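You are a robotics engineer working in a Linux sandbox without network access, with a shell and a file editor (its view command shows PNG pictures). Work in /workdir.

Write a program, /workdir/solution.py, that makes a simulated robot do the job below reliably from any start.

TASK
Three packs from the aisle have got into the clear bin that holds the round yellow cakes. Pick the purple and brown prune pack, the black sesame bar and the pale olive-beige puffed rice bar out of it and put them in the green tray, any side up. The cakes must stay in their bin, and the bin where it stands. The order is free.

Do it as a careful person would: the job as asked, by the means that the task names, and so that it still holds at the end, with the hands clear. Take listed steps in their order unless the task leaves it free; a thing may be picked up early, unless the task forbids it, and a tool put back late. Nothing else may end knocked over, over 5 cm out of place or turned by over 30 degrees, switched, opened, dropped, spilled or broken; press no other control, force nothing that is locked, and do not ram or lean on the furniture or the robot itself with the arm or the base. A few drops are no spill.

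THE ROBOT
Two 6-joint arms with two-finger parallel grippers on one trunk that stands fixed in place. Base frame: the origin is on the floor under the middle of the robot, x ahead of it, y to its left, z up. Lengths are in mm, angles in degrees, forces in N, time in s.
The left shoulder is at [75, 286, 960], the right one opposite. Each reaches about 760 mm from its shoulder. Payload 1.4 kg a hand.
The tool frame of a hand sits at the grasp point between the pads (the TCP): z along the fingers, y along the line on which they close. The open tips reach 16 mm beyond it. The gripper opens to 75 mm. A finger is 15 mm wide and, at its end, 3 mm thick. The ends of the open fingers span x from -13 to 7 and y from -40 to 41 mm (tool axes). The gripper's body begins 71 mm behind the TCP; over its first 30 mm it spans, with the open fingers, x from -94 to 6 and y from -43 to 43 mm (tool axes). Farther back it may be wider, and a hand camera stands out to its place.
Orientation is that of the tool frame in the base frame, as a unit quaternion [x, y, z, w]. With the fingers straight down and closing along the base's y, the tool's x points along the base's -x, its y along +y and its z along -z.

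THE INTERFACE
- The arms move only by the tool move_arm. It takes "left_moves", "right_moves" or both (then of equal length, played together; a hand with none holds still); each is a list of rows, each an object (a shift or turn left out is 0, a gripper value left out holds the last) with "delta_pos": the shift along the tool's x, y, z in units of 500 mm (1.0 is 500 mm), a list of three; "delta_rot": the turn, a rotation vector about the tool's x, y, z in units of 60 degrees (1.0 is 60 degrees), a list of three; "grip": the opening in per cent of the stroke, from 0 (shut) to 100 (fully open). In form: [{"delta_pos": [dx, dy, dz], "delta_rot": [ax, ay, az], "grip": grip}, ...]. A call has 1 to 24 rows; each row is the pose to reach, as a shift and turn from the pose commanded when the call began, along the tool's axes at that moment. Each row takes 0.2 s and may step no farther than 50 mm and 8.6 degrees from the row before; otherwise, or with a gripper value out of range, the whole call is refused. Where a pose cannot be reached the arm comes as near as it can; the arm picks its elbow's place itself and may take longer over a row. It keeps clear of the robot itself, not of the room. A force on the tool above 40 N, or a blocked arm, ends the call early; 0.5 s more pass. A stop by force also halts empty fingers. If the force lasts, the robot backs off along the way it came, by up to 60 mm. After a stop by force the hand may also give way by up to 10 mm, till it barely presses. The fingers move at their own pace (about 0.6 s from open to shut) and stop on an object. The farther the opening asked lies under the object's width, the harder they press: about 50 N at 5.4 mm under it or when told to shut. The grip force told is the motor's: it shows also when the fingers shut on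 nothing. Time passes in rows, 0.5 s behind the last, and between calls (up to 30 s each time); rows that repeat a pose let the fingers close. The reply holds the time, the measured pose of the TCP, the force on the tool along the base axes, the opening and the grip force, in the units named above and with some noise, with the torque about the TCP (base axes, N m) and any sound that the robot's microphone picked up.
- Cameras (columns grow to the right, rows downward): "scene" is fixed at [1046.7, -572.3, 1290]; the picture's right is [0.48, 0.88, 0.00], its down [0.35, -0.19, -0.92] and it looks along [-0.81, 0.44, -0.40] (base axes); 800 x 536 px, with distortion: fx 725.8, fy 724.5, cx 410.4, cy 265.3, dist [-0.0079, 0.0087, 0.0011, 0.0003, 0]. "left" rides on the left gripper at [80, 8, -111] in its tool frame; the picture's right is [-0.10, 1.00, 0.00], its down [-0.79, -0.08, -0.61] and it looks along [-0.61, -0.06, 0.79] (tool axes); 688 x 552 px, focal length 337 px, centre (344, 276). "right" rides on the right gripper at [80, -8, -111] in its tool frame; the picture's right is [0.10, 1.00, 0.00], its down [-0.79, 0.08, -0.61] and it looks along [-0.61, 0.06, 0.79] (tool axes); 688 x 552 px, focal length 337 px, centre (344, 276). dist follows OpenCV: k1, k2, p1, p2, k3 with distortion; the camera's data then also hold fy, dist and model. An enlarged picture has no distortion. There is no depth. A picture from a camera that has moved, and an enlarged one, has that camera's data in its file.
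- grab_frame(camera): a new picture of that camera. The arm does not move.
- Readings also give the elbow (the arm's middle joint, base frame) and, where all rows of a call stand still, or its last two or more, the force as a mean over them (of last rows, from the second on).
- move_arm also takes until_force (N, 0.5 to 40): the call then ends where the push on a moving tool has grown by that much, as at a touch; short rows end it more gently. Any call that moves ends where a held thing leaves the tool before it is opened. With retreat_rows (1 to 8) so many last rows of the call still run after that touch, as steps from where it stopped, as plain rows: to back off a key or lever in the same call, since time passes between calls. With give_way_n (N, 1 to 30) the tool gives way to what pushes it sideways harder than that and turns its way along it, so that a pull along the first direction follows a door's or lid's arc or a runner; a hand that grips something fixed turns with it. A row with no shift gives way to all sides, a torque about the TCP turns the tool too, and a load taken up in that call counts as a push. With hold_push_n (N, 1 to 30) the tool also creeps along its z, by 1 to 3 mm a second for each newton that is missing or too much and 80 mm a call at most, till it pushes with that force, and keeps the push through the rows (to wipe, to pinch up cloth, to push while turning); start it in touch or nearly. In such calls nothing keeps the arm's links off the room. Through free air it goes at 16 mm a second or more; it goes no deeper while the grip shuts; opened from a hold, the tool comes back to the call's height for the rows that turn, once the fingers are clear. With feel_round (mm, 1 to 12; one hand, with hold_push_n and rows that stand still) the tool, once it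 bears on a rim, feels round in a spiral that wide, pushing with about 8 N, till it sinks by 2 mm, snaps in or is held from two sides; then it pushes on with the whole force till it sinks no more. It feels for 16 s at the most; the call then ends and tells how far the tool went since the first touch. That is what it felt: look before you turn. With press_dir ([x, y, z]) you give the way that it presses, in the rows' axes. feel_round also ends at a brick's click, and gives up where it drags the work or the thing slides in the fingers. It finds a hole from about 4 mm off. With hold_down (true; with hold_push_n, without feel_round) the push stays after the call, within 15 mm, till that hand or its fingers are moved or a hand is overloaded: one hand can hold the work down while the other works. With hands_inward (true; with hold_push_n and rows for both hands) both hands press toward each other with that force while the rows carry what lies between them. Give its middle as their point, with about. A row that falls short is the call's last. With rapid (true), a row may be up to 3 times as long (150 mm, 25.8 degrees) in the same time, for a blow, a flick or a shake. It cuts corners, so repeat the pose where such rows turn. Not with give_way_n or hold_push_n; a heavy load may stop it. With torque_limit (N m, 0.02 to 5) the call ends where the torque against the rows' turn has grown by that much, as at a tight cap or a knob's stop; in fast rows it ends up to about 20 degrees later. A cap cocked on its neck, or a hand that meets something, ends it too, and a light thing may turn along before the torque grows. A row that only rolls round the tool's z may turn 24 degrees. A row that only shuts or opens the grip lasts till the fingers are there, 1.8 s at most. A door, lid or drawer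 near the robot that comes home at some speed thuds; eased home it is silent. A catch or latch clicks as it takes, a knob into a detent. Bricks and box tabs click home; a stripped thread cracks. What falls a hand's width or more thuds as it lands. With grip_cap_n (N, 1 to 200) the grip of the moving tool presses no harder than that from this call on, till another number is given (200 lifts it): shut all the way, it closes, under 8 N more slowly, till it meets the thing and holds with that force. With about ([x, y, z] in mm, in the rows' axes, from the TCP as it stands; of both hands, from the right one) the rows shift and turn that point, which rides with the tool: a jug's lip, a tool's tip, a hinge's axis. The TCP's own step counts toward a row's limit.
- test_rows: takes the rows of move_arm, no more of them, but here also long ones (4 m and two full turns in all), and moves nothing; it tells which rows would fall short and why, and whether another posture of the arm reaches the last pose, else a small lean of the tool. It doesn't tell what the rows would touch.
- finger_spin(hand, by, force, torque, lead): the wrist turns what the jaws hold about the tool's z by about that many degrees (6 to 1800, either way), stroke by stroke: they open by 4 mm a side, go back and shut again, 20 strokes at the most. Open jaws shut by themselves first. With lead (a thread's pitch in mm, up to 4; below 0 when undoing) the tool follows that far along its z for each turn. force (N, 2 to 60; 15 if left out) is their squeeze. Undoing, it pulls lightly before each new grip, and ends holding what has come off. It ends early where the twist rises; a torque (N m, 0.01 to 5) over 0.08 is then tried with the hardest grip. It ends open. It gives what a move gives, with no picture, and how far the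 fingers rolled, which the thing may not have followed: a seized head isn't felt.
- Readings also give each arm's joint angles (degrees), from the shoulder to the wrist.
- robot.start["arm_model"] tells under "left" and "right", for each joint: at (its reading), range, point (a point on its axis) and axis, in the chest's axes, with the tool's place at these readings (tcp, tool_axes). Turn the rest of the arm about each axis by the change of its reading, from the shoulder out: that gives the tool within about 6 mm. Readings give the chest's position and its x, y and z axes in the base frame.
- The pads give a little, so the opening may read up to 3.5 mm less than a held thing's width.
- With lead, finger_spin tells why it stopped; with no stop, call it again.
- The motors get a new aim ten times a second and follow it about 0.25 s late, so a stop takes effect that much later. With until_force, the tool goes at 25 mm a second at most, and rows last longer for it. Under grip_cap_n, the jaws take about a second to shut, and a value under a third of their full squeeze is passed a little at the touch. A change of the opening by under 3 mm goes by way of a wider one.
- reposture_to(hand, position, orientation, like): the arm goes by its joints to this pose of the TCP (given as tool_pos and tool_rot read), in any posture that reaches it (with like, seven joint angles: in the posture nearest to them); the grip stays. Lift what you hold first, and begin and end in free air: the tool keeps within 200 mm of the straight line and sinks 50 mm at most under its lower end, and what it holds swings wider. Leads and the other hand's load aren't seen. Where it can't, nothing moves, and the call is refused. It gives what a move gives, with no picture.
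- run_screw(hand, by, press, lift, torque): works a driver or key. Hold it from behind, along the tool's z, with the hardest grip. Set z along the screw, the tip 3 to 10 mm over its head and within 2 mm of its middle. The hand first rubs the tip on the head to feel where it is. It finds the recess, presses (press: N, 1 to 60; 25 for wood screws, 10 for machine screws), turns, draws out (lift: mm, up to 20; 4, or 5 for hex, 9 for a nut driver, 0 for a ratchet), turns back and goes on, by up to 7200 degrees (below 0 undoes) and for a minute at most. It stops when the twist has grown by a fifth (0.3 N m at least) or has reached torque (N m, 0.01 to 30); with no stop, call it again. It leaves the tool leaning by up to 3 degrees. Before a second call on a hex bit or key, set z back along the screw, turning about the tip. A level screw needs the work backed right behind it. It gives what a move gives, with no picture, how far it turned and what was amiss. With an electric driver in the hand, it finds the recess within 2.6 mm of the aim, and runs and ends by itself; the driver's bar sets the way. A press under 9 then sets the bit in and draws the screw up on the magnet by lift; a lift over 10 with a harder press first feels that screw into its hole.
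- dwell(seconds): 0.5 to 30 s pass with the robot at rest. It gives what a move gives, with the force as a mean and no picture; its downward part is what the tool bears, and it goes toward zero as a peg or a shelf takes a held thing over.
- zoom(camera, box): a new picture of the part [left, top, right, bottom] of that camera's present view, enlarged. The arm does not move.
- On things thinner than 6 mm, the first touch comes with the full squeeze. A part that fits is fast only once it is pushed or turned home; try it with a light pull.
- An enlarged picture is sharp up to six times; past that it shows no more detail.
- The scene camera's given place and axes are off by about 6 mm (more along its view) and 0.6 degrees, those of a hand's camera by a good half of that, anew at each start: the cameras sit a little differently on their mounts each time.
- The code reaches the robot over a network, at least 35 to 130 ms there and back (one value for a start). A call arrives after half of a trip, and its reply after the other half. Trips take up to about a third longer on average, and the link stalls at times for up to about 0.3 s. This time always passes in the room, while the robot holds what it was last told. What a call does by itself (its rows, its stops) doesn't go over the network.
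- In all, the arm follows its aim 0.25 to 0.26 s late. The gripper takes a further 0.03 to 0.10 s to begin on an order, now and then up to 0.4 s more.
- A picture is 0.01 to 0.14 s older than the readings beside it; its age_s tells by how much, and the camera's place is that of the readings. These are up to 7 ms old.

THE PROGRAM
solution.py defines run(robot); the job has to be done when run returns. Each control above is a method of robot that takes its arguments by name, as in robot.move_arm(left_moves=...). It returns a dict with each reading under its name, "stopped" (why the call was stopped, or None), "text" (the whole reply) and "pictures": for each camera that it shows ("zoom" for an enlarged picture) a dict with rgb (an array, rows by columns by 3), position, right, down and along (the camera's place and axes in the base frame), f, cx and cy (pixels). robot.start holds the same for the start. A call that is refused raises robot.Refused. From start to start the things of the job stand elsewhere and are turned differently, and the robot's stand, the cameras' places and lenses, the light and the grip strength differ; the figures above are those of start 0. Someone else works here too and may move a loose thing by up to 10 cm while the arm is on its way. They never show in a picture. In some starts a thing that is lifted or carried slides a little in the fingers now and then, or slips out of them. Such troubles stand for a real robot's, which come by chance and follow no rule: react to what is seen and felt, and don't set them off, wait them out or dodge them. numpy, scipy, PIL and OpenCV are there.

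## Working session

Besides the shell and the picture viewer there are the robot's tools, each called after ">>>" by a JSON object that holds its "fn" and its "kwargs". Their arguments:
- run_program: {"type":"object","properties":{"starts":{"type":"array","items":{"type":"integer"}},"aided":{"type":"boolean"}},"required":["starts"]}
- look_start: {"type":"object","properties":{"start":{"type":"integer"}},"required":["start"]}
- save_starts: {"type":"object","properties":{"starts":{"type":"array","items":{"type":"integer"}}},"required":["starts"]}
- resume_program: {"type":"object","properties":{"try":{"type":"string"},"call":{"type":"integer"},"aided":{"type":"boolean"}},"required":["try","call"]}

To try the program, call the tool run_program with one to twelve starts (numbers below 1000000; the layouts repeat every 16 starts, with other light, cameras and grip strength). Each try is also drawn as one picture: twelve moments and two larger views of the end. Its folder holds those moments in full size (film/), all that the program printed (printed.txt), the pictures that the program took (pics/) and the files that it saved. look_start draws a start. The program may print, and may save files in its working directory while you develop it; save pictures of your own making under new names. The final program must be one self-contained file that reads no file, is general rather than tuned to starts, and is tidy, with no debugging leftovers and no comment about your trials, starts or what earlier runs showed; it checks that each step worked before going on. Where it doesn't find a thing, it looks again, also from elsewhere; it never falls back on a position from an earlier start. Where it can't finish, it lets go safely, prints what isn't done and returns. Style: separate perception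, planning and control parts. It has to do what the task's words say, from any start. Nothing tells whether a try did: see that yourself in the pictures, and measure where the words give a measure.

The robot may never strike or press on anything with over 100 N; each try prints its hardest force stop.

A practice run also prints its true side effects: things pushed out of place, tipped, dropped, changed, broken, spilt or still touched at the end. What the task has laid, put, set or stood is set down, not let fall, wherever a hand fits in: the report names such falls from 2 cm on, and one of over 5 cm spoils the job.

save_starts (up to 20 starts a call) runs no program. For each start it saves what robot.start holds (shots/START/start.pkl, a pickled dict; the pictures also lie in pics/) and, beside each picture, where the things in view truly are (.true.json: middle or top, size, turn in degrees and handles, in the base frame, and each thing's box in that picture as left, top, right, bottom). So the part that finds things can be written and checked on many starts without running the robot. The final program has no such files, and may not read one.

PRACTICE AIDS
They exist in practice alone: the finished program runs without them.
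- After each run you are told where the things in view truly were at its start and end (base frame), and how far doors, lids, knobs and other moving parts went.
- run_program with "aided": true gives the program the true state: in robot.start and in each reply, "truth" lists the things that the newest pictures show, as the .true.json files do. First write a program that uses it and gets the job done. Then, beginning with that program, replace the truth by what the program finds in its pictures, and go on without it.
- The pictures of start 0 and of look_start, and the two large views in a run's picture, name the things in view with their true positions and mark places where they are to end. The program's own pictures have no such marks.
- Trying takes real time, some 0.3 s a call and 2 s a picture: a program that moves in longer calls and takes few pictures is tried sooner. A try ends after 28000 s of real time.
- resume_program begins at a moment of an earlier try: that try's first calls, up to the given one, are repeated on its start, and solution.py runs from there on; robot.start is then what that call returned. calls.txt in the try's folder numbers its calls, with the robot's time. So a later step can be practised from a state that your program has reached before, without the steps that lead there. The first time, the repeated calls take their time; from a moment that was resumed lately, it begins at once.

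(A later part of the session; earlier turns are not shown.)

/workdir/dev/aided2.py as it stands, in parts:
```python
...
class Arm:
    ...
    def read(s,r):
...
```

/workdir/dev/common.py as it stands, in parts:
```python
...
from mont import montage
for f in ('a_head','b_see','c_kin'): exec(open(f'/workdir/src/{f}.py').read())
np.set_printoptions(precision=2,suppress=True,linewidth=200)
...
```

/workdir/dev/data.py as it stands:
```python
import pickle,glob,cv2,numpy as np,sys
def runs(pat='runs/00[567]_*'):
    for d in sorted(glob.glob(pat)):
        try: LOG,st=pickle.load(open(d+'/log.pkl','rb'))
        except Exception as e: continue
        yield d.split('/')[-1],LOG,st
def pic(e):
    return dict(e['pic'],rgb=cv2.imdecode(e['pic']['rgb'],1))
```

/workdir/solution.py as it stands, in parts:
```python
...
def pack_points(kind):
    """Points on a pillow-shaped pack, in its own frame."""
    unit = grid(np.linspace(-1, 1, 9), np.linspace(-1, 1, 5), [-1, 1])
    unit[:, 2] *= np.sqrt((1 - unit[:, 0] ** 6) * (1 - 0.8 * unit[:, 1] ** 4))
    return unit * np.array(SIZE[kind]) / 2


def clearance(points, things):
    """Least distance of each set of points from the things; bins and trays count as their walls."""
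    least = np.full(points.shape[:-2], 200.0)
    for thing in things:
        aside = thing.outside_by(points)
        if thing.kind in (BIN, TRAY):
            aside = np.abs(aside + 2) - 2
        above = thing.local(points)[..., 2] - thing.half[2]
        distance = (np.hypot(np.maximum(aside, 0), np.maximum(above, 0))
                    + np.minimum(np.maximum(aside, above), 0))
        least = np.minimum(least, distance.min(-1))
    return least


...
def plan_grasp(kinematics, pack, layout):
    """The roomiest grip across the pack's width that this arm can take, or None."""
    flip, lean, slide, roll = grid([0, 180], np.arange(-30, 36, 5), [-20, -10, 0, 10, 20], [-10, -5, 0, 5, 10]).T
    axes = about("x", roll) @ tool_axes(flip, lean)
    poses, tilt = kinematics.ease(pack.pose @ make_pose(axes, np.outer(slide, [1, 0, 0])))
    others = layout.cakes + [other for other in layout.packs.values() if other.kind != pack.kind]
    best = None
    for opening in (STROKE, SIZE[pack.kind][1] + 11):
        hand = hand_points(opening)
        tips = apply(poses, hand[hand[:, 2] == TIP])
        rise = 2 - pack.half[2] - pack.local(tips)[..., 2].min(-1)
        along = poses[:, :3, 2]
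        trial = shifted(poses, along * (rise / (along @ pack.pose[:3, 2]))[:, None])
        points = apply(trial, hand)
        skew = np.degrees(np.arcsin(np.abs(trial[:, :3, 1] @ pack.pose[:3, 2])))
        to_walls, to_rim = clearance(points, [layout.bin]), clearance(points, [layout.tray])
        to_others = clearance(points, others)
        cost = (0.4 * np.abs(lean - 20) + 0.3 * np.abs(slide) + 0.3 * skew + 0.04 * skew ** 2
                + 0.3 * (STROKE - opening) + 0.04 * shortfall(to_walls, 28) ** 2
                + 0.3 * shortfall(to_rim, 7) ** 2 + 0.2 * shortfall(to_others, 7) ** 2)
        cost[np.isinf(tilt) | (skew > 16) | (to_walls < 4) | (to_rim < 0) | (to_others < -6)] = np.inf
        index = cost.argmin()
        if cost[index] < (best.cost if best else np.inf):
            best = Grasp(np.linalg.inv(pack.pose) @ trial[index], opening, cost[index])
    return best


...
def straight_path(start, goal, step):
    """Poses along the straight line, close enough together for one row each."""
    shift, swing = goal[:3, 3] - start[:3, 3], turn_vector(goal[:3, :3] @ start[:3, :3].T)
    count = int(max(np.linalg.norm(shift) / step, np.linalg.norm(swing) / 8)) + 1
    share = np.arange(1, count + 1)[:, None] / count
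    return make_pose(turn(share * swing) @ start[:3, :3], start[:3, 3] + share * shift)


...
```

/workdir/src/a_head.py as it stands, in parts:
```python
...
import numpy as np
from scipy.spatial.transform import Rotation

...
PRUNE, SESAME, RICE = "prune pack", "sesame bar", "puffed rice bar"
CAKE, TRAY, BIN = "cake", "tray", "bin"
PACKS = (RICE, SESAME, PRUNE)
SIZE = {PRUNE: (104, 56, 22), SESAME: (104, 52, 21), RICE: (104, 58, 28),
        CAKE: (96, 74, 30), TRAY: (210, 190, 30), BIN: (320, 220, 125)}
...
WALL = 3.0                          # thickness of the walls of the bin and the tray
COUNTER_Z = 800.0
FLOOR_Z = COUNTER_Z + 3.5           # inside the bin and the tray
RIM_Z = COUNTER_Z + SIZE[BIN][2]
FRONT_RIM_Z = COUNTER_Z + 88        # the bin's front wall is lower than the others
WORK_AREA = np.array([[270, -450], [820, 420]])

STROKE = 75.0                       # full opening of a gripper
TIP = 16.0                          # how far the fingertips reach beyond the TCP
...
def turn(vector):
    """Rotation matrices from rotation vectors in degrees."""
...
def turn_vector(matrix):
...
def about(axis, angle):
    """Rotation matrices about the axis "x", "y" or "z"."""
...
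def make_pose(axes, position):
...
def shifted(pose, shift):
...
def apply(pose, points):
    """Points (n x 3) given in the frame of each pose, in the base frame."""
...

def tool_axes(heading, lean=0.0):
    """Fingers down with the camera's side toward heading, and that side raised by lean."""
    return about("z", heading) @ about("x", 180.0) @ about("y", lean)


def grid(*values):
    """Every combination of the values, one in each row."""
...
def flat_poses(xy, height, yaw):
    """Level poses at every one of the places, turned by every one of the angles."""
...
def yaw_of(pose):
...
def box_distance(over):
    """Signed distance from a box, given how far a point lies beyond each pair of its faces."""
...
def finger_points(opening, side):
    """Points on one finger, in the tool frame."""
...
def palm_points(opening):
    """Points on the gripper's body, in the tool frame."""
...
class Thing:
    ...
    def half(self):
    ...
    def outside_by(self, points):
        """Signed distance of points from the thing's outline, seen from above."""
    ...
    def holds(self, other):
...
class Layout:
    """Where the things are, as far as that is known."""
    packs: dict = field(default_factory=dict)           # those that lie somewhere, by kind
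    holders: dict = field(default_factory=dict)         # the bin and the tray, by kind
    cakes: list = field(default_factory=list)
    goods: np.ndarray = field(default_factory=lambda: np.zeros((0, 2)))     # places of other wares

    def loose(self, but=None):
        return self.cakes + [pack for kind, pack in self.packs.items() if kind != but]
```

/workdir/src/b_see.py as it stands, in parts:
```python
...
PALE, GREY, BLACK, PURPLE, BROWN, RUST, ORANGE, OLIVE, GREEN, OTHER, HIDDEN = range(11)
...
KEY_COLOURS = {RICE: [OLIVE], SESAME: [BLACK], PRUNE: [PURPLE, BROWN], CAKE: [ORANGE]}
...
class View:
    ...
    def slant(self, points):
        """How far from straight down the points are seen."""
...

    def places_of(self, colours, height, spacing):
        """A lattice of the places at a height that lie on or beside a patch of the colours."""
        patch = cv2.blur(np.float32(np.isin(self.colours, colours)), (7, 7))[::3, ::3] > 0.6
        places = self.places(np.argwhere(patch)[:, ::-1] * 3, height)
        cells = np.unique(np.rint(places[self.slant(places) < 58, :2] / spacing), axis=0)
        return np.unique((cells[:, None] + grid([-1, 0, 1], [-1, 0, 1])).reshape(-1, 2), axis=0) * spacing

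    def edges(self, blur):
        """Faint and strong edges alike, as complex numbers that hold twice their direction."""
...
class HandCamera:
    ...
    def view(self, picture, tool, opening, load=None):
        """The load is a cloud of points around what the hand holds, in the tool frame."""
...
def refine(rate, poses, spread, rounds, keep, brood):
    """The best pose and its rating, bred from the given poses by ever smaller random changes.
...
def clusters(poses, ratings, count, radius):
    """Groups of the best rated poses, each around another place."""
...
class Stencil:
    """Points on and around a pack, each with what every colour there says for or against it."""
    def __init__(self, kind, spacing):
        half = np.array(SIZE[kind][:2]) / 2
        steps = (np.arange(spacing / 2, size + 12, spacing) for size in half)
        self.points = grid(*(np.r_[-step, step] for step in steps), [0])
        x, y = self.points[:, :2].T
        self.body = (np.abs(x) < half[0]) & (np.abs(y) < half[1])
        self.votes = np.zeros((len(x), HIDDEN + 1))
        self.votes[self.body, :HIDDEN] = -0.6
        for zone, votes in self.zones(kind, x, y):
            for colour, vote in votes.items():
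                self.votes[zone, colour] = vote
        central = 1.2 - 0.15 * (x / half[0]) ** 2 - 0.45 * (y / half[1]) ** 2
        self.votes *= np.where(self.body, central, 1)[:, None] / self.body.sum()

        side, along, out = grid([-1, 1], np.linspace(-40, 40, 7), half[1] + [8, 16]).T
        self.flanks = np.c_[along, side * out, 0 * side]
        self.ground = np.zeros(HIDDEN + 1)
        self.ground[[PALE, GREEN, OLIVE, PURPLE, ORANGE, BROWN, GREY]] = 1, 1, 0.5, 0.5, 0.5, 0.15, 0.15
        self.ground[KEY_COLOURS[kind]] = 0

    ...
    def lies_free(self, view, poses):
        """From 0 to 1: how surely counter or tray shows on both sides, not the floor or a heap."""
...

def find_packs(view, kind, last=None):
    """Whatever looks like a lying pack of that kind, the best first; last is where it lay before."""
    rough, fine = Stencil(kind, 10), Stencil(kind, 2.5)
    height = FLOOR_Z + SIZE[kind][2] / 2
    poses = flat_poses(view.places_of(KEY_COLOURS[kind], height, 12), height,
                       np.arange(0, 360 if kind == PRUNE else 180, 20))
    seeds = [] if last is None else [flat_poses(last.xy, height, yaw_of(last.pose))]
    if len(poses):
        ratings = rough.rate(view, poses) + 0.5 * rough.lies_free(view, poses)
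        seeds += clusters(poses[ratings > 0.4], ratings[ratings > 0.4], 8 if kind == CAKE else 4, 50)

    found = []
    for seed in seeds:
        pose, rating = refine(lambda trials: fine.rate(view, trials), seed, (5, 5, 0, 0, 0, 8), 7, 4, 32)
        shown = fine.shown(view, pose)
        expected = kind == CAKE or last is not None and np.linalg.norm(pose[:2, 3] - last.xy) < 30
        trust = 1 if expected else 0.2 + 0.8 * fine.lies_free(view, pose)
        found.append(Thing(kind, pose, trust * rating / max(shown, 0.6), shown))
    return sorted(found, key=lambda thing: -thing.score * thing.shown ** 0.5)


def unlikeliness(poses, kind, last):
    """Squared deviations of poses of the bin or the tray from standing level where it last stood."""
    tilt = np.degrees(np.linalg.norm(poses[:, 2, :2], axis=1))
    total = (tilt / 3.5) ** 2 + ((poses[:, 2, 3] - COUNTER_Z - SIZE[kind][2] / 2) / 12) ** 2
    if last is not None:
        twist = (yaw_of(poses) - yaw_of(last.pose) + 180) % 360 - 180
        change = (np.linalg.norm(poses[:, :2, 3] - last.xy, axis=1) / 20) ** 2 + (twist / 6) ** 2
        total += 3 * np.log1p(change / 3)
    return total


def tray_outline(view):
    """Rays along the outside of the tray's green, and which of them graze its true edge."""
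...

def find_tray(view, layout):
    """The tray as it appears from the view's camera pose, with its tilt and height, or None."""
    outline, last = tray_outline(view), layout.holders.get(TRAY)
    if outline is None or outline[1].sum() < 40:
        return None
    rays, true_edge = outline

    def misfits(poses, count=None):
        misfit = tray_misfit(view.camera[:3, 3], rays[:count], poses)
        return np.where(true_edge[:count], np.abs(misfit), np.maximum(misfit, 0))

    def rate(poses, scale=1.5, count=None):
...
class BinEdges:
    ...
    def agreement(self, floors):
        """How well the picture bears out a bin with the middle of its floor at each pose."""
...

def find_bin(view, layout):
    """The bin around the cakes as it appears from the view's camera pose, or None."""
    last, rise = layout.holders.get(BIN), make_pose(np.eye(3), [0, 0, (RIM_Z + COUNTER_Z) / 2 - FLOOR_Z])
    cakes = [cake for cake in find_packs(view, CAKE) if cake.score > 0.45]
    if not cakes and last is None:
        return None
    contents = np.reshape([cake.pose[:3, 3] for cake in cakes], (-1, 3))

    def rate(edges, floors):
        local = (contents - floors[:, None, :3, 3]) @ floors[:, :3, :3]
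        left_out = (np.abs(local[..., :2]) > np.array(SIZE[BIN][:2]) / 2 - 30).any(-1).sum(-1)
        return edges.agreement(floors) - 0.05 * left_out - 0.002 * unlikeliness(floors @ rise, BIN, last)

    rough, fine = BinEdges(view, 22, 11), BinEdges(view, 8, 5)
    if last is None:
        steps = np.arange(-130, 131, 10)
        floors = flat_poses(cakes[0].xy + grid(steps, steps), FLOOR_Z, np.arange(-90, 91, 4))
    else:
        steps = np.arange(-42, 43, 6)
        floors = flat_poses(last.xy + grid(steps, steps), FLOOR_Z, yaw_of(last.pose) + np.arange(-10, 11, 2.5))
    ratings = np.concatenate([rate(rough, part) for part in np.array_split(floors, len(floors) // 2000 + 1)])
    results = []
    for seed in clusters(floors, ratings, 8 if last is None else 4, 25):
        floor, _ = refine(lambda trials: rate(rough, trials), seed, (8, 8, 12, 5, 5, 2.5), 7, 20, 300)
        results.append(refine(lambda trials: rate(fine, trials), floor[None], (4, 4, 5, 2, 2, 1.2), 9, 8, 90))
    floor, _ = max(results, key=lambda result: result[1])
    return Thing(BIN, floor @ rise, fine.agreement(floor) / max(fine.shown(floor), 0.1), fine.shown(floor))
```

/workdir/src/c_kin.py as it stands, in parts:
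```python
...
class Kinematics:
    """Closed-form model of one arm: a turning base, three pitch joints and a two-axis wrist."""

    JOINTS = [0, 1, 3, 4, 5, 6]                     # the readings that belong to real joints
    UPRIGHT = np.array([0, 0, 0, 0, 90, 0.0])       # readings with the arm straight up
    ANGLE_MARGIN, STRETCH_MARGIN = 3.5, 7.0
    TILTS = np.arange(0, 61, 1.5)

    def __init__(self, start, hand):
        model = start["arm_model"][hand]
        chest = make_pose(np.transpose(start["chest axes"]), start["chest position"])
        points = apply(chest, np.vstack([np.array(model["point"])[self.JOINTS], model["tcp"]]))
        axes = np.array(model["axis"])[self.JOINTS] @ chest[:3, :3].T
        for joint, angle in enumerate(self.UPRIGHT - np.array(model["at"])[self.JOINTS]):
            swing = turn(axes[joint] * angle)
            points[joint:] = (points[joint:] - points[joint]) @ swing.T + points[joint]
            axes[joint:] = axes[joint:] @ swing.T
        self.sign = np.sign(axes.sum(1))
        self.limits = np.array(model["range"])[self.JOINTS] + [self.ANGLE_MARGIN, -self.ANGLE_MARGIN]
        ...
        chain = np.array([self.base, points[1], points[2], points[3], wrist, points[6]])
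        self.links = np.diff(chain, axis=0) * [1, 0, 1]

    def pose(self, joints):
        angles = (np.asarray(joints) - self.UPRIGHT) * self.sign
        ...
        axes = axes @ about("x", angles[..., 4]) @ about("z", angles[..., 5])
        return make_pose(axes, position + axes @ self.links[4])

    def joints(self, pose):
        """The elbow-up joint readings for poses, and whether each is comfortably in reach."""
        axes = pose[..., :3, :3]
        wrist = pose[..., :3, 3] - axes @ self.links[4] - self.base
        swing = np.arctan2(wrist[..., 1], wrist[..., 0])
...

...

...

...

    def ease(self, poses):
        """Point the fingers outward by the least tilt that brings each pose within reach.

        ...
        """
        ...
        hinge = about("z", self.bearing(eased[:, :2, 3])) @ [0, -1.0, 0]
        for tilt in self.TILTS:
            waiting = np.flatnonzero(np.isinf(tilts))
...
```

View /workdir/pics/m.jpg

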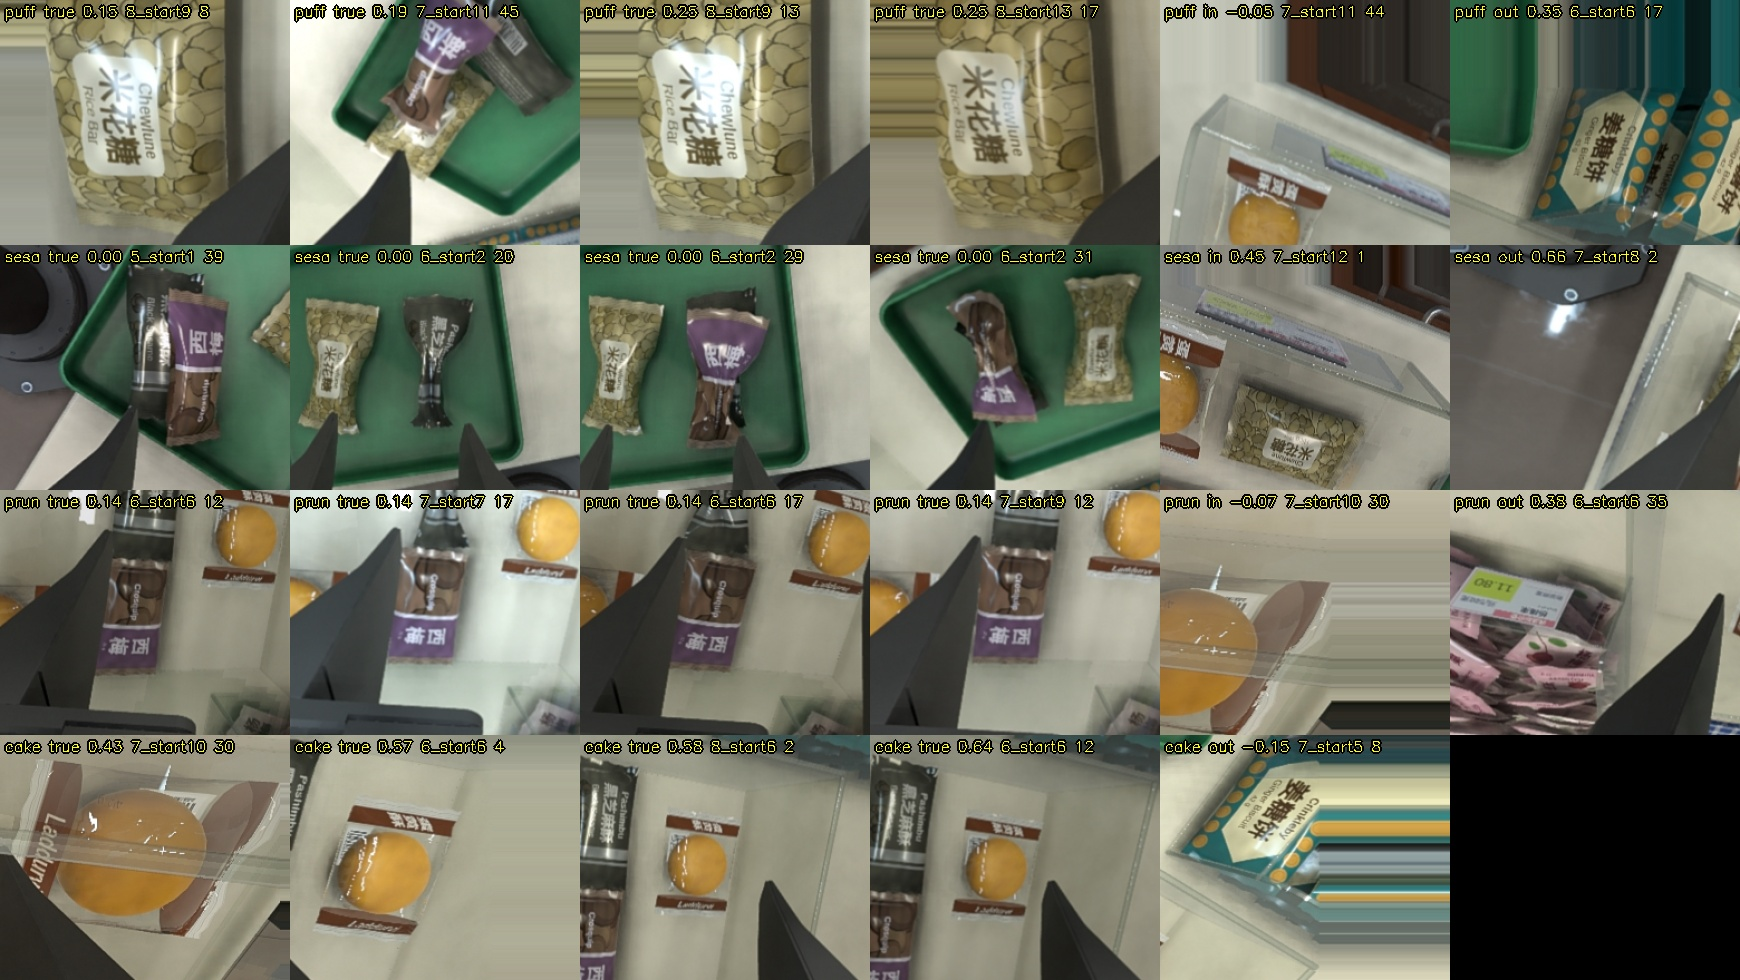

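```bash
cd /workdir && python3 - <<'E'
s=open('src/b_see.py').read()
s=s.replace('''        self.votes[self.body, :HIDDEN] = -0.6
''','''        self.votes[self.body, :HIDDEN] = np.where(np.abs(y[self.body, None]) < 14, -0.7, -0.35)
''')
s=s.replace('''        self.ground[[PALE, GREEN, OLIVE, PURPLE, ORANGE, BROWN, GREY]] = 1, 1, 0.5, 0.5, 0.5, 0.15, 0.15
''','''        self.ground[[PALE, GREEN]] = 1
        self.ground[[OLIVE, PURPLE, ORANGE]] = 0.5
        self.ground[[BROWN, GREY, HIDDEN]] = 0.17
''')
a=s.index('def find_packs(');b=s.index('def unlikeliness')
s=s[:a]+'''def find_packs(view, kind, possible, last=None):
    """Whatever looks like a lying pack of that kind, the best first.

    possible tells of poses whether the pack could lie there; last is where it lay before.
    """
    rough, fine = Stencil(kind, 10), Stencil(kind, 2.5)
    height = FLOOR_Z + SIZE[kind][2] / 2
    seeds = [] if last is None else [last.pose[None]]
    poses = flat_poses(view.places_of(KEY_COLOURS[kind], height, 12), height,
                       np.arange(0, 360 if kind == PRUNE else 180, 20))
    poses = poses[possible(poses)]
    if len(poses):
        ratings = rough.rate(view, poses) + 0.5 * rough.lies_free(view, poses)
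        seeds += clusters(poses[ratings > 0.4], ratings[ratings > 0.4], 8 if kind == CAKE else 3, 50)

    found = []
    for seed in seeds:
        pose, rating = refine(lambda trials: fine.rate(view, trials), seed, (6, 6, 0, 0, 0, 9), 8, 4, 32)
        shown = fine.shown(view, pose)
        expected = kind == CAKE or last is not None and np.linalg.norm(pose[:2, 3] - last.xy) < 30
        trust = 1 if expected else 0.1 + 0.8 * fine.lies_free(view, pose)
        if shown > 0.55 and view.slant(pose[:3, 3]) < 52 and possible(pose[None])[0]:
            found.append(Thing(kind, pose, trust * rating / shown, shown))
    return sorted(found, key=lambda thing: -thing.score * thing.shown ** 0.5)


def find_cakes(view):
    cakes = []
    for cake in find_packs(view, CAKE, lambda poses: np.ones(len(poses), bool)):
        if cake.score > 0.45 and not any(other.holds(cake) for other in cakes):
            cakes.append(cake)
    return cakes


'''+s[b:]
s=s.replace("def find_tray(view, layout):","def find_tray(view, last):").replace("    outline, last = tray_outline(view), layout.holders.get(TRAY)\n","    outline = tray_outline(view)\n")
a=s.index('def find_bin(');b=s.index("    rough, fine = BinEdges")
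s=s[:a]+'''def find_bin(view, contents, last):
    """The bin around its contents as it appears from the view's camera pose."""
    rise = make_pose(np.eye(3), [0, 0, (RIM_Z + COUNTER_Z) / 2 - FLOOR_Z])
    corners = np.vstack([thing.corners() for thing in contents])

    def rate(edges, floors):
        local = (corners - floors[:, None, :3, 3]) @ floors[:, :3, :3]
        beyond = (np.abs(local[..., :2]) - np.array(SIZE[BIN][:2]) / 2).reshape(len(floors), -1, 8).max(-1)
        return (edges.agreement(floors) - 0.004 * beyond.clip(0, 25).sum(-1)
                - 0.003 * unlikeliness(floors @ rise, BIN, last))

'''+s[b:]
s=s.replace("flat_poses(cakes[0].xy +","flat_poses(contents[0].xy +")
s+='''def levelled(thing):
    """The bin or the tray stood upright on the counter where it was seen."""
    foot = apply(thing.pose, thing.half[None] * [0, 0, -1])[0]
    return replace(thing, pose=flat_poses(foot[:2], COUNTER_Z + thing.half[2], yaw_of(thing.pose))[0])


class Tracker:
    """Keeps the layout up to date from one view to the next.

    An arm is not quite where it reads, and by how much changes with its posture.  So the layout
    is shifted to where the latest view shows it, which makes it true relative to that hand.
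    """

    def __init__(self):
        self.layout = Layout()

    def update(self, view, tool, holder, held):
        """Take in a view of a holder; returns the motion that corrects the hand's height and tilt."""
        if holder == TRAY:
            correction = self.sight_tray(view, tool)
        else:
            correction = self.sight_bin(view, tool)
        if holder in self.layout.holders:
            for kind in PACKS:
                if kind not in held:
                    self.sight_pack(view, kind)
        return correction

    @staticmethod
    def level(view, tool, seen, share):
        """Turn and raise the view by a share of what it takes to make the seen holder stand level."""
        swing = turn(share * turn_vector(levelled(seen).pose[:3, :3] @ seen.pose[:3, :3].T))
        correction = make_pose(swing, tool[:3, 3] - swing @ tool[:3, 3])
        correction[2, 3] += share * (levelled(seen).pose - correction @ seen.pose)[2, 3]
        view.camera = correction @ view.camera
        return correction, levelled(replace(seen, pose=correction @ seen.pose))

    def move_holder(self, holder):
        """A small shift is the arm's error and moves all; a large one moves only the holder's contents."""
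        layout, last = self.layout, self.layout.holders.setdefault(holder.kind, holder)
        motion = holder.pose @ np.linalg.inv(last.pose)
        things = [last] + [thing for thing in layout.loose() if last.holds(thing)]
        if np.linalg.norm(holder.xy - last.xy) < 40 and abs(yaw_of(motion)) < 10:
            things = [*layout.holders.values(), *layout.loose()]
            layout.goods = apply(motion, layout.goods)
        for thing in things:
            thing.pose = motion @ thing.pose

    def sight_tray(self, view, tool):
        layout, last = self.layout, self.layout.holders.get(TRAY)
        seen = find_tray(view, last)
        if seen is None or seen.score < 0.8 or seen.shown < (0.2 if last else 0.4):
            return None
        correction, tray = self.level(view, tool, seen, min(seen.shown / 0.5, 1))
        self.move_holder(tray)
        if not len(layout.goods):
            places = view.places_of([OTHER], COUNTER_Z, 15, blur=21)
            places = np.c_[places, np.full(len(places), COUNTER_Z)]
            layout.goods = places[np.abs(tray.outside_by(places) - 125) < 125]
        return correction

    def sight_bin(self, view, tool):
        layout, correction = self.layout, np.eye(4)
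        cakes, last = find_cakes(view), layout.holders.get(BIN)
        if last is None and not cakes:
            return None
        self.follow_cakes(cakes)
        if view.camera[2, 3] > RIM_Z + 150:
            contents = [thing for thing in layout.loose() if last.holds(thing)] if last else self.company(view, cakes)
            seen = find_bin(view, contents, last)
            if seen.score > 0.45 and seen.shown > 0.3:
                correction, seen = self.level(view, tool, seen, 0.5)
                cakes = find_cakes(view)
                self.follow_cakes(cakes)
                layout.holders[BIN] = replace(seen, pose=between(last.pose, seen.pose, 0.5)) if last else seen
            elif last is None:
                return None
        layout.cakes = cakes + [old for old in layout.cakes if not any(cake.holds(old) for cake in cakes)
                                and Stencil(CAKE, 10).shown(view, old.pose) < 0.9]
        return correction

    def follow_cakes(self, cakes):
        """The cakes show better than the clear walls how the bin has shifted since the last view."""
        shifts = [new.xy - old.xy for new in cakes for old in self.layout.cakes
                  if new.shown > 0.75 and np.linalg.norm(new.xy - old.xy) < 45]
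        if shifts:
            last = self.layout.holders[BIN]
            self.move_holder(replace(last, pose=shifted(last.pose, np.r_[np.median(shifts, axis=0), 0])))

    @staticmethod
    def company(view, cakes):
        """The cakes and the packs that plainly lie near them."""
        def near(poses):
            return np.all([np.linalg.norm(poses[:, :2, 3] - cake.xy, axis=1) < 270 for cake in cakes], 0)

        return cakes + [pack for kind in PACKS for pack in find_packs(view, kind, near)[:1] if pack.score > 0.5]

    def sight_pack(self, view, kind):
        layout, last = self.layout, self.layout.packs.get(kind)
        missed = last is None or (Stencil(kind, 10).shown(view, last.pose) > 0.8
                                  and view.slant(last.pose[:3, 3]) < 40)

        def possible(poses):
            near = True if missed else np.linalg.norm(poses[:, :2, 3] - last.xy, axis=1) < 70
            return near & self.within_bounds(poses[:, :3, 3])

        for pack in find_packs(view, kind, possible, last):
            familiar = last is not None and np.linalg.norm(pack.xy - last.xy) < 30
            inside = any(holder.holds(pack) for holder in layout.holders.values())
            if pack.score > (0.15 if familiar else 0.25 if inside else 0.35):
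                if missed or pack.shown > 0.8 or not familiar:
                    layout.packs[kind] = pack
                return
        if missed:
            layout.packs.pop(kind, None)

    def within_bounds(self, places):
        """Whether a pack could lie at the places: in the bin, in the tray or on the counter between."""
        holders = self.layout.holders
        outside = {kind: holder.outside_by(places) for kind, holder in holders.items()}
        if len(holders) < 2:
            return next(iter(outside.values())) < -12
        faces = ConvexHull(np.vstack([holder.corners()[:, :2] for holder in holders.values()])).equations
        return ((places[:, :2] @ faces[:, :2].T + faces[:, 2]).max(-1) < 30) & (np.abs(outside[BIN]) > 8)


'''
s=s.replace("def places_of(self, colours, height, spacing):","def places_of(self, colours, height, spacing, blur=7):").replace("(7, 7))[::3","(blur, blur))[::3")
open('src/b_see.py','w').write(s)
s=open('src/a_head.py').read()
s=s.replace("from scipy.spatial.transform","from scipy.spatial import ConvexHull, KDTree\nfrom scipy.spatial.transform").replace("np.zeros((0, 2))","np.zeros((0, 3))")
s=s.replace("WORK_AREA = np.array([[270, -450], [820, 420]])\n","")
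s=s.replace('''def tool_axes(''','''def between(start, goal, share):
    """The poses at shares of the straight way from one pose to another."""
    share = np.asarray(share, float)[..., None]
    swing = turn_vector(goal[:3, :3] @ start[:3, :3].T)
    return make_pose(turn(share * swing) @ start[:3, :3], start[:3, 3] + share * (goal - start)[:3, 3])


def angle_between(first, second):
    trace = (first[..., :3, :3] * second[..., :3, :3]).sum((-1, -2))
    return np.degrees(np.arccos(np.clip((trace - 1) / 2, -1, 1)))


def level_distance(first, second):
    return np.linalg.norm(first[..., :2, 3] - second[..., :2, 3], axis=-1)


def tool_axes(''')
open('src/a_head.py','w').write(s)
s=open('src/c_kin.py').read()
s=s.replace('''* [1, 0, 1]
''','''* [1, 0, 1]
        self.correction = np.eye(4)     # from the pose that the arm reads to the one that it truly has
''')
s=s.replace("return make_pose(axes, position + axes @ self.links[4])","return self.correction @ make_pose(axes, position + axes @ self.links[4])")
s=s.replace('''in reach."""
        axes = pose''','''in reach."""
        pose = np.linalg.inv(self.correction) @ pose
        axes = pose''')
s=s.replace('''    def ease(self, poses):''','''    def distance(self, xy):
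        return np.linalg.norm(xy - self.base[:2], axis=-1)

    def ease(self, poses, most=66):''').replace("for tilt in self.TILTS:","for tilt in np.arange(0, most + 1, 1.5):").replace("    TILTS = np.arange(0, 61, 1.5)\n","")
open('src/c_kin.py','w').write(s)
E
cat > src/d_plan.py <<'E'
CRUISE_Z = RIM_Z + 75       # height of the TCP at which a held pack clears the bins
MAX_ROLL, MAX_PITCH = 40, 30    # of a pack as it is set down


def hand_points(opening):
    """Points on the fingers, the body, the wrist and the camera of a hand, in its tool frame."""
    return np.vstack([finger_points(opening, -1), finger_points(opening, 1), palm_points(opening),
                      grid([-94, -44, 6], [-43, 0, 43], [-120, -140, -160]),
                      grid([-80, -44, -8], [-36, 0, 36], [-185, -210]),
                      grid([20, 35, 50, 70, 102], [-20, 0, 20], [-119]),
                      grid([86], [-20, 0, 20], [-103, -135])])


def pack_points(kind):
    """Points on a pillow-shaped pack, in its own frame."""
    unit = grid(np.linspace(-1, 1, 9), np.linspace(-1, 1, 5), [-1, 1])
    unit[:, 2] *= np.sqrt((1 - unit[:, 0] ** 6) * (1 - 0.8 * unit[:, 1] ** 4))
    return unit * np.array(SIZE[kind]) / 2


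def release_opening(kind):
    """A gripped pack keeps a waist, so a little less than its width lets it go."""
    return SIZE[kind][1] - 4


def above(tool, height):
    """The pose on the way to or from a tool pose: higher, and drawn back along the fingers."""
    return shifted(tool, tool[..., :3, 2] * [-0.7, -0.7, 0] * min(height, 110) + [0, 0, height])


def overhead(tool):
    return above(tool, CRUISE_Z - tool[2, 3])


def clearance(points, things):
    """Least distance of each set of points from the things; bins and trays count as their walls."""
    least = np.full(points.shape[:-2], 200.0)
    for thing in things:
        local = thing.local(points)
        aside, over = box_distance(np.abs(local[..., :2]) - thing.half[:2]), local[..., 2] - thing.half[2]
        if thing.kind in (BIN, TRAY):
            aside = np.abs(aside + WALL / 2) - WALL / 2
        if thing.kind == BIN:
            at_front = (local[..., 0] < 0) & (np.abs(local[..., 1]) < thing.half[1] - 25)
            over = over + at_front * (RIM_Z - FRONT_RIM_Z - 5)
        least = np.minimum(least, box_distance(np.stack([aside, over], -1)).min(-1))
    return least


def room_for(tools, hand, layout, kind):
    """How far a hand at each pose, and on its way there, keeps from tall walls and from low things."""
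    tall = np.min([clearance(apply(above(tools, height), hand), [layout.holders[BIN]])
                   for height in (0, 30, 60)], 0)
    if len(layout.goods):
        points = apply(tools, hand[ConvexHull(hand).vertices])
        aside = KDTree(layout.goods[:, :2]).query(points[..., :2])[0]
        tall = np.minimum(tall, np.hypot(aside, np.maximum(points[..., 2] - RIM_Z, 0)).min(-1))
    fingers = apply(tools, hand[hand[:, 2] > -70])
    return tall, clearance(fingers, [layout.holders[TRAY]]), clearance(fingers, layout.loose(but=kind))


def shortfall(value, wanted):
    return np.maximum(wanted - value, 0)


def change(tools, earlier):
    """Cost of giving up an earlier choice of pose for each of these."""
    return 0 if earlier is None else 0.3 * level_distance(tools, earlier) + 0.5 * angle_between(tools, earlier)


@dataclass
class Grasp:
    kind: str
    tool: np.ndarray
    grip: np.ndarray        # the tool's pose in the frame of the pack
    opening: float
    cost: float

    def load(self):
        """Points on the held pack, in the tool frame."""
        return apply(np.linalg.inv(self.grip), pack_points(self.kind))


def plan_grasp(kinematics, pack, layout, earlier=None, failed=()):
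    """The roomiest grip across the pack's width that this arm can take, or None."""
    flip, twist, lean, slide, roll = grid([0, 180], [-15, 0, 15], range(-30, 31, 10),
                                          [-24, -12, 0, 12, 24], [-14, -7, 0, 7, 14]).T
    grips = make_pose(about("x", roll) @ tool_axes(flip + twist, lean), np.outer(slide, [1, 0, 0]))
    poses, tilt = kinematics.ease(pack.pose @ grips, most=24)
    skew = np.degrees(np.arcsin(np.abs(poses[:, 2, 1])))
    awkwardness = (0.3 * np.abs(lean - 20) + 0.02 * slide ** 2 + 0.6 * np.abs(twist) + 0.1 * tilt
                   + 0.2 * skew + 0.05 * skew ** 2 + change(poses, earlier))
    for tool in failed:
        awkwardness += shortfall(change(poses, tool), 15)
    usable = np.isfinite(tilt) & (skew < 17)
    if not usable.any():
        return None
    poses, awkwardness = poses[usable], awkwardness[usable]

    grasps = []
    for opening in (STROKE, SIZE[pack.kind][1] + 9):
        hand = hand_points(opening)
        rise = FLOOR_Z - apply(poses, hand[hand[:, 2] == TIP])[..., 2].min(-1)
        tools = shifted(poses, poses[:, :3, 2] * (rise / poses[:, 2, 2])[:, None])
        to_walls, to_rim, to_others = room_for(tools, hand, layout, pack.kind)
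        cost = (awkwardness + 0.4 * (STROKE - opening) + 0.05 * shortfall(to_walls, 28) ** 2
                + 0.4 * shortfall(to_rim, 8) ** 2 + 0.2 * shortfall(to_others, 7) ** 2)
        cost[(to_walls < 5) | (to_rim < 1) | (to_others < -12)] = np.inf
        tool = tools[cost.argmin()]
        grasps.append(Grasp(pack.kind, tool, np.linalg.inv(pack.pose) @ tool, opening, cost.min()))
    best = min(grasps, key=lambda grasp: grasp.cost)
    return best if np.isfinite(best.cost) else None


@dataclass
class Spots:
    """Ways in which one arm could set one pack down: the pack's poses, the tool's, and their costs."""
    kind: str
    pack: np.ndarray
    tool: np.ndarray
    cost: np.ndarray

    def only(self, index):
        return Spots(self.kind, self.pack[index], self.tool[index], self.cost[index])


def rectangle_gaps(first, first_half, second, second_half):
    """Gap between a rectangle at each first pose and one at each second; below 0 they overlap."""
    apart = (second[None, :, :2, 3] - first[:, None, :2, 3]) @ [1, 1j]
    a, b = first[:, None, :2, 0] @ [1, -1j], second[None, :, :2, 0] @ [1, -1j]
    cos, sin = np.abs((a / b).real), np.abs((a / b).imag)
    gaps = []
    for local, own, other in ((apart * a, first_half, second_half), (apart * b, second_half, first_half)):
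        gaps.append(np.abs(local.real) - own[0] - other[0] * cos - other[1] * sin)
        gaps.append(np.abs(local.imag) - own[1] - other[0] * sin - other[1] * cos)
    return np.max(gaps, axis=0)


def crowding(first_kind, first, second_kind, second):
    """Cost of having one pack at each first pose and another at each second."""
    gap = rectangle_gaps(first, np.array(SIZE[first_kind]) / 2, second, np.array(SIZE[second_kind]) / 2)
    return 0.15 * shortfall(gap, 10) ** 2


def plan_spots(kinematics, grasp, layout, earlier=None):
    """The places in the tray where this arm can set down a pack that it holds so."""
    tray, kind = layout.holders[TRAY], grasp.kind
    length, width, thickness = SIZE[kind]
    packs = tray.pose @ flat_poses(grid(range(-63, 64, 7), range(-56, 57, 7)),
                                   FLOOR_Z + thickness / 2 - tray.pose[2, 3], range(0, 360, 15))
    corners = grid([-length / 2, length / 2], [-width / 2, width / 2], [0])
    inset = -tray.outside_by(apply(packs, corners)).max(-1) - WALL
    packs, inset = packs[inset > 4], inset[inset > 4]

    tools, tilt = kinematics.ease(packs @ grasp.grip, most=MAX_ROLL)
    pitch = np.degrees(np.arcsin(np.abs((tools @ np.linalg.inv(grasp.grip))[:, 2, 0])))
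    cost = 0.012 * tilt ** 2 + 0.012 * pitch ** 2 + 0.2 * shortfall(inset, 14) ** 2 + change(tools, earlier)
    spots = Spots(kind, packs, tools, cost).only(np.isfinite(tilt) & (pitch < MAX_PITCH))
    if not len(spots.cost):
        return spots

    shut = np.vstack([finger_points(10, -1), finger_points(10, 1), grasp.load()])
    rise = FLOOR_Z - apply(spots.tool, shut)[..., 2].min(-1)
    spots.tool = shifted(spots.tool, spots.tool[:, :3, 2] * (rise / spots.tool[:, 2, 2])[:, None])
    to_walls, to_rim, to_others = room_for(spots.tool, hand_points(release_opening(kind)), layout, kind)
    spots.cost += (0.05 * shortfall(to_walls, 30) ** 2 + 0.3 * shortfall(to_rim, 9) ** 2
                   + 0.1 * shortfall(to_others, 5) ** 2)
    for other in layout.loose(but=kind):
        spots.cost += crowding(other.kind, other.pose[None], kind, spots.pack)[0]
    return spots.only((to_walls > 12) & (to_rim > 1))


def arrange(wishes, limit):
    """The spot for the first of up to three packs that leaves the best room for the others.

    Its cost is that of the whole arrangement; None if every arrangement costs more than the limit.
    """
    first, *rest = (spots.only(spots.cost < limit) for spots in wishes)
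    if not all(len(spots.cost) for spots in (first, *rest)):
        return None
    beside = [crowding(first.kind, first.pack, spots.kind, spots.pack) + spots.cost for spots in rest]
    total = first.cost + sum(costs.min(1) for costs in beside)
    if len(rest) == 2:
        mutual, best = crowding(rest[0].kind, rest[0].pack, rest[1].kind, rest[1].pack), limit
        for index in total.argsort():
            if total[index] >= best:
                break
            second, third = (np.flatnonzero(costs[index] < best) for costs in beside)
            pairs = mutual[np.ix_(second, third)] + beside[0][index, second, None] + beside[1][index, third]
            total[index] = first.cost[index] + pairs.min()
            best = min(best, total[index])
    return replace(first, cost=total).only(total.argmin()) if total.min() < limit else None


def straight_path(start, goal, step):
    """Poses along the straight line, close enough together for one row each."""
    count = int(max(np.linalg.norm((goal - start)[:3, 3]) / step, angle_between(start, goal) / 8)) + 1
    return between(start, goal, np.arange(1, count + 1) / count)


def cruise_path(kinematics, start, goal):
    """Poses from one place above the bins to another, turning the wrist the way that it can go."""
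    first, last = kinematics.joints(start)[0], kinematics.joints(goal)[0]
    shift = goal[:3, 3] - start[:3, 3]
    count = int(max(np.linalg.norm(shift) / 35, np.abs(last - first).max() / 6)) + 1
    share = np.arange(1, count + 1)[:, None] / count
    poses = kinematics.pose(first + share * (last - first))
    poses[:, :3, 3] = start[:3, 3] + share * shift
    return poses


E
sed -i "s/for f in ('a_head','b_see','c_kin')/for f in ('a_head','b_see','c_kin','d_plan')/" dev/common.py
cat > /tmp/t.py <<'E'
exec(open('dev/common.py').read())
import json
from multiprocessing import Pool
def truth_layout(s):
    os=[]
    for f in glob.glob(f'shots/{s}/**/*.true.json',recursive=True):
        j=json.load(open(f));os+=j if isinstance(j,list) else j.get('things',j)
    L=Layout();T={t.kind:t for t in map(thing,os) if t}
    if BIN not in T or TRAY not in T: return None
    L.holders={BIN:T[BIN],TRAY:T[TRAY]};b=T[BIN].xy-[1.5,0]
    mk=lambda k,d,y:Thing(k,flat_poses(b+d,FLOOR_Z+SIZE[k][2]/2,y)[0])
    L.packs={PRUNE:mk(PRUNE,(16,-50),-90),SESAME:mk(SESAME,(20,54),-90),RICE:mk(RICE,(-84,45),-90)};L.cakes=[mk(CAKE,(-89,-60),0),mk(CAKE,(111,30),90)]
    return L
def work(s):
    L=truth_layout(s)
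    if not L: return f'{s} none'
    st=pickle.load(open(f'shots/{s}/start.pkl','rb'));K=Kinematics(st,'right');t0=time.time()
    gs=[plan_grasp(K,L.packs[k],L) for k in PACKS];t1=time.time()
    W=[plan_spots(K,g,L) for g in gs];t2=time.time()
    r=[arrange(W[:n],200) for n in(1,2,3)]
    return f"{s} r{K.distance(L.holders[TRAY].xy):.0f} g{[(round(g.cost),g.opening) for g in gs]} n{[len(w.cost) for w in W]} {[x and round(x.cost) for x in r]} t {t1-t0:.1f} {t2-t1:.1f} {time.time()-t2:.1f}"
with Pool(2) as P: print('\n'.join(P.map(work,range(16))))
E
export OMP_NUM_THREADS=1 OPENBLAS_NUM_THREADS=1; python3 /tmp/t.py; cp /tmp/t.py dev/plansim.py
```

```text
0 r571 g[(13, 67), (6, 75.0), (7, 75.0)] n[1207, 1263, 1340] [0, 0, 14] t 2.2 2.8 0.5
1 r567 g[(13, 67), (6, 75.0), (4, 75.0)] n[1389, 1529, 1537] [0, 0, 21] t 2.1 2.4 0.6
2 r626 g[(13, 67), (6, 75.0), (7, 75.0)] n[350, 410, 605] [1, 18, 95] t 2.4 1.4 0.0
3 r615 g[(13, 67), (6, 75.0), (2, 75.0)] n[495, 570, 709] [1, 19, 69] t 2.1 1.4 0.1
4 r580 g[(13, 67), (6, 75.0), (4, 75.0)] n[1234, 1318, 1367] [0, 3, 23] t 2.3 2.1 0.5
5 r589 g[(13, 67), (6, 75.0), (2, 75.0)] n[757, 811, 926] [0, 10, 47] t 1.9 1.8 0.2
6 r640 g[(13, 67), (5, 75.0), (11, 75.0)] n[80, 97, 436] [8, 29, 127] t 1.7 1.3 0.0
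7 r611 g[(13, 67), (6, 75.0), (7, 75.0)] n[564, 622, 798] [3, 15, 91] t 2.0 1.6 0.1
8 r564 g[(13, 67), (6, 75.0), (7, 75.0)] n[920, 998, 1062] [0, 0, 17] t 2.0 2.1 0.3
9 r588 g[(13, 67), (6, 75.0), (7, 75.0)] n[789, 860, 953] [0, 1, 32] t 2.0 1.8 0.2
10 r590 g[(13, 67), (5, 75.0), (11, 75.0)] n[447, 472, 808] [0, 5, 79] t 1.8 2.3 0.1
11 r622 g[(13, 67), (6, 75.0), (2, 75.0)] n[431, 522, 629] [2, 13, 85] t 1.9 1.4 0.1
12 r622 g[(13, 67), (6, 75.0), (7, 75.0)] n[585, 627, 803] [4, 12, 93] t 2.0 1.5 0.1
13 r637 g[(13, 67), (6, 75.0), (4, 75.0)] n[274, 317, 339] [1, 19, 93] t 2.1 1.1 0.0
14 r587 g[(13, 67), (6, 75.0), (4, 75.0)] n[1148, 1230, 1295] [0, 4, 82] t 2.7 2.3 1.1
15 r588 g[(13, 67), (6, 75.0), (2, 75.0)] n[693, 761, 839] [0, 4, 41] t 2.2 2.0 0.2
```

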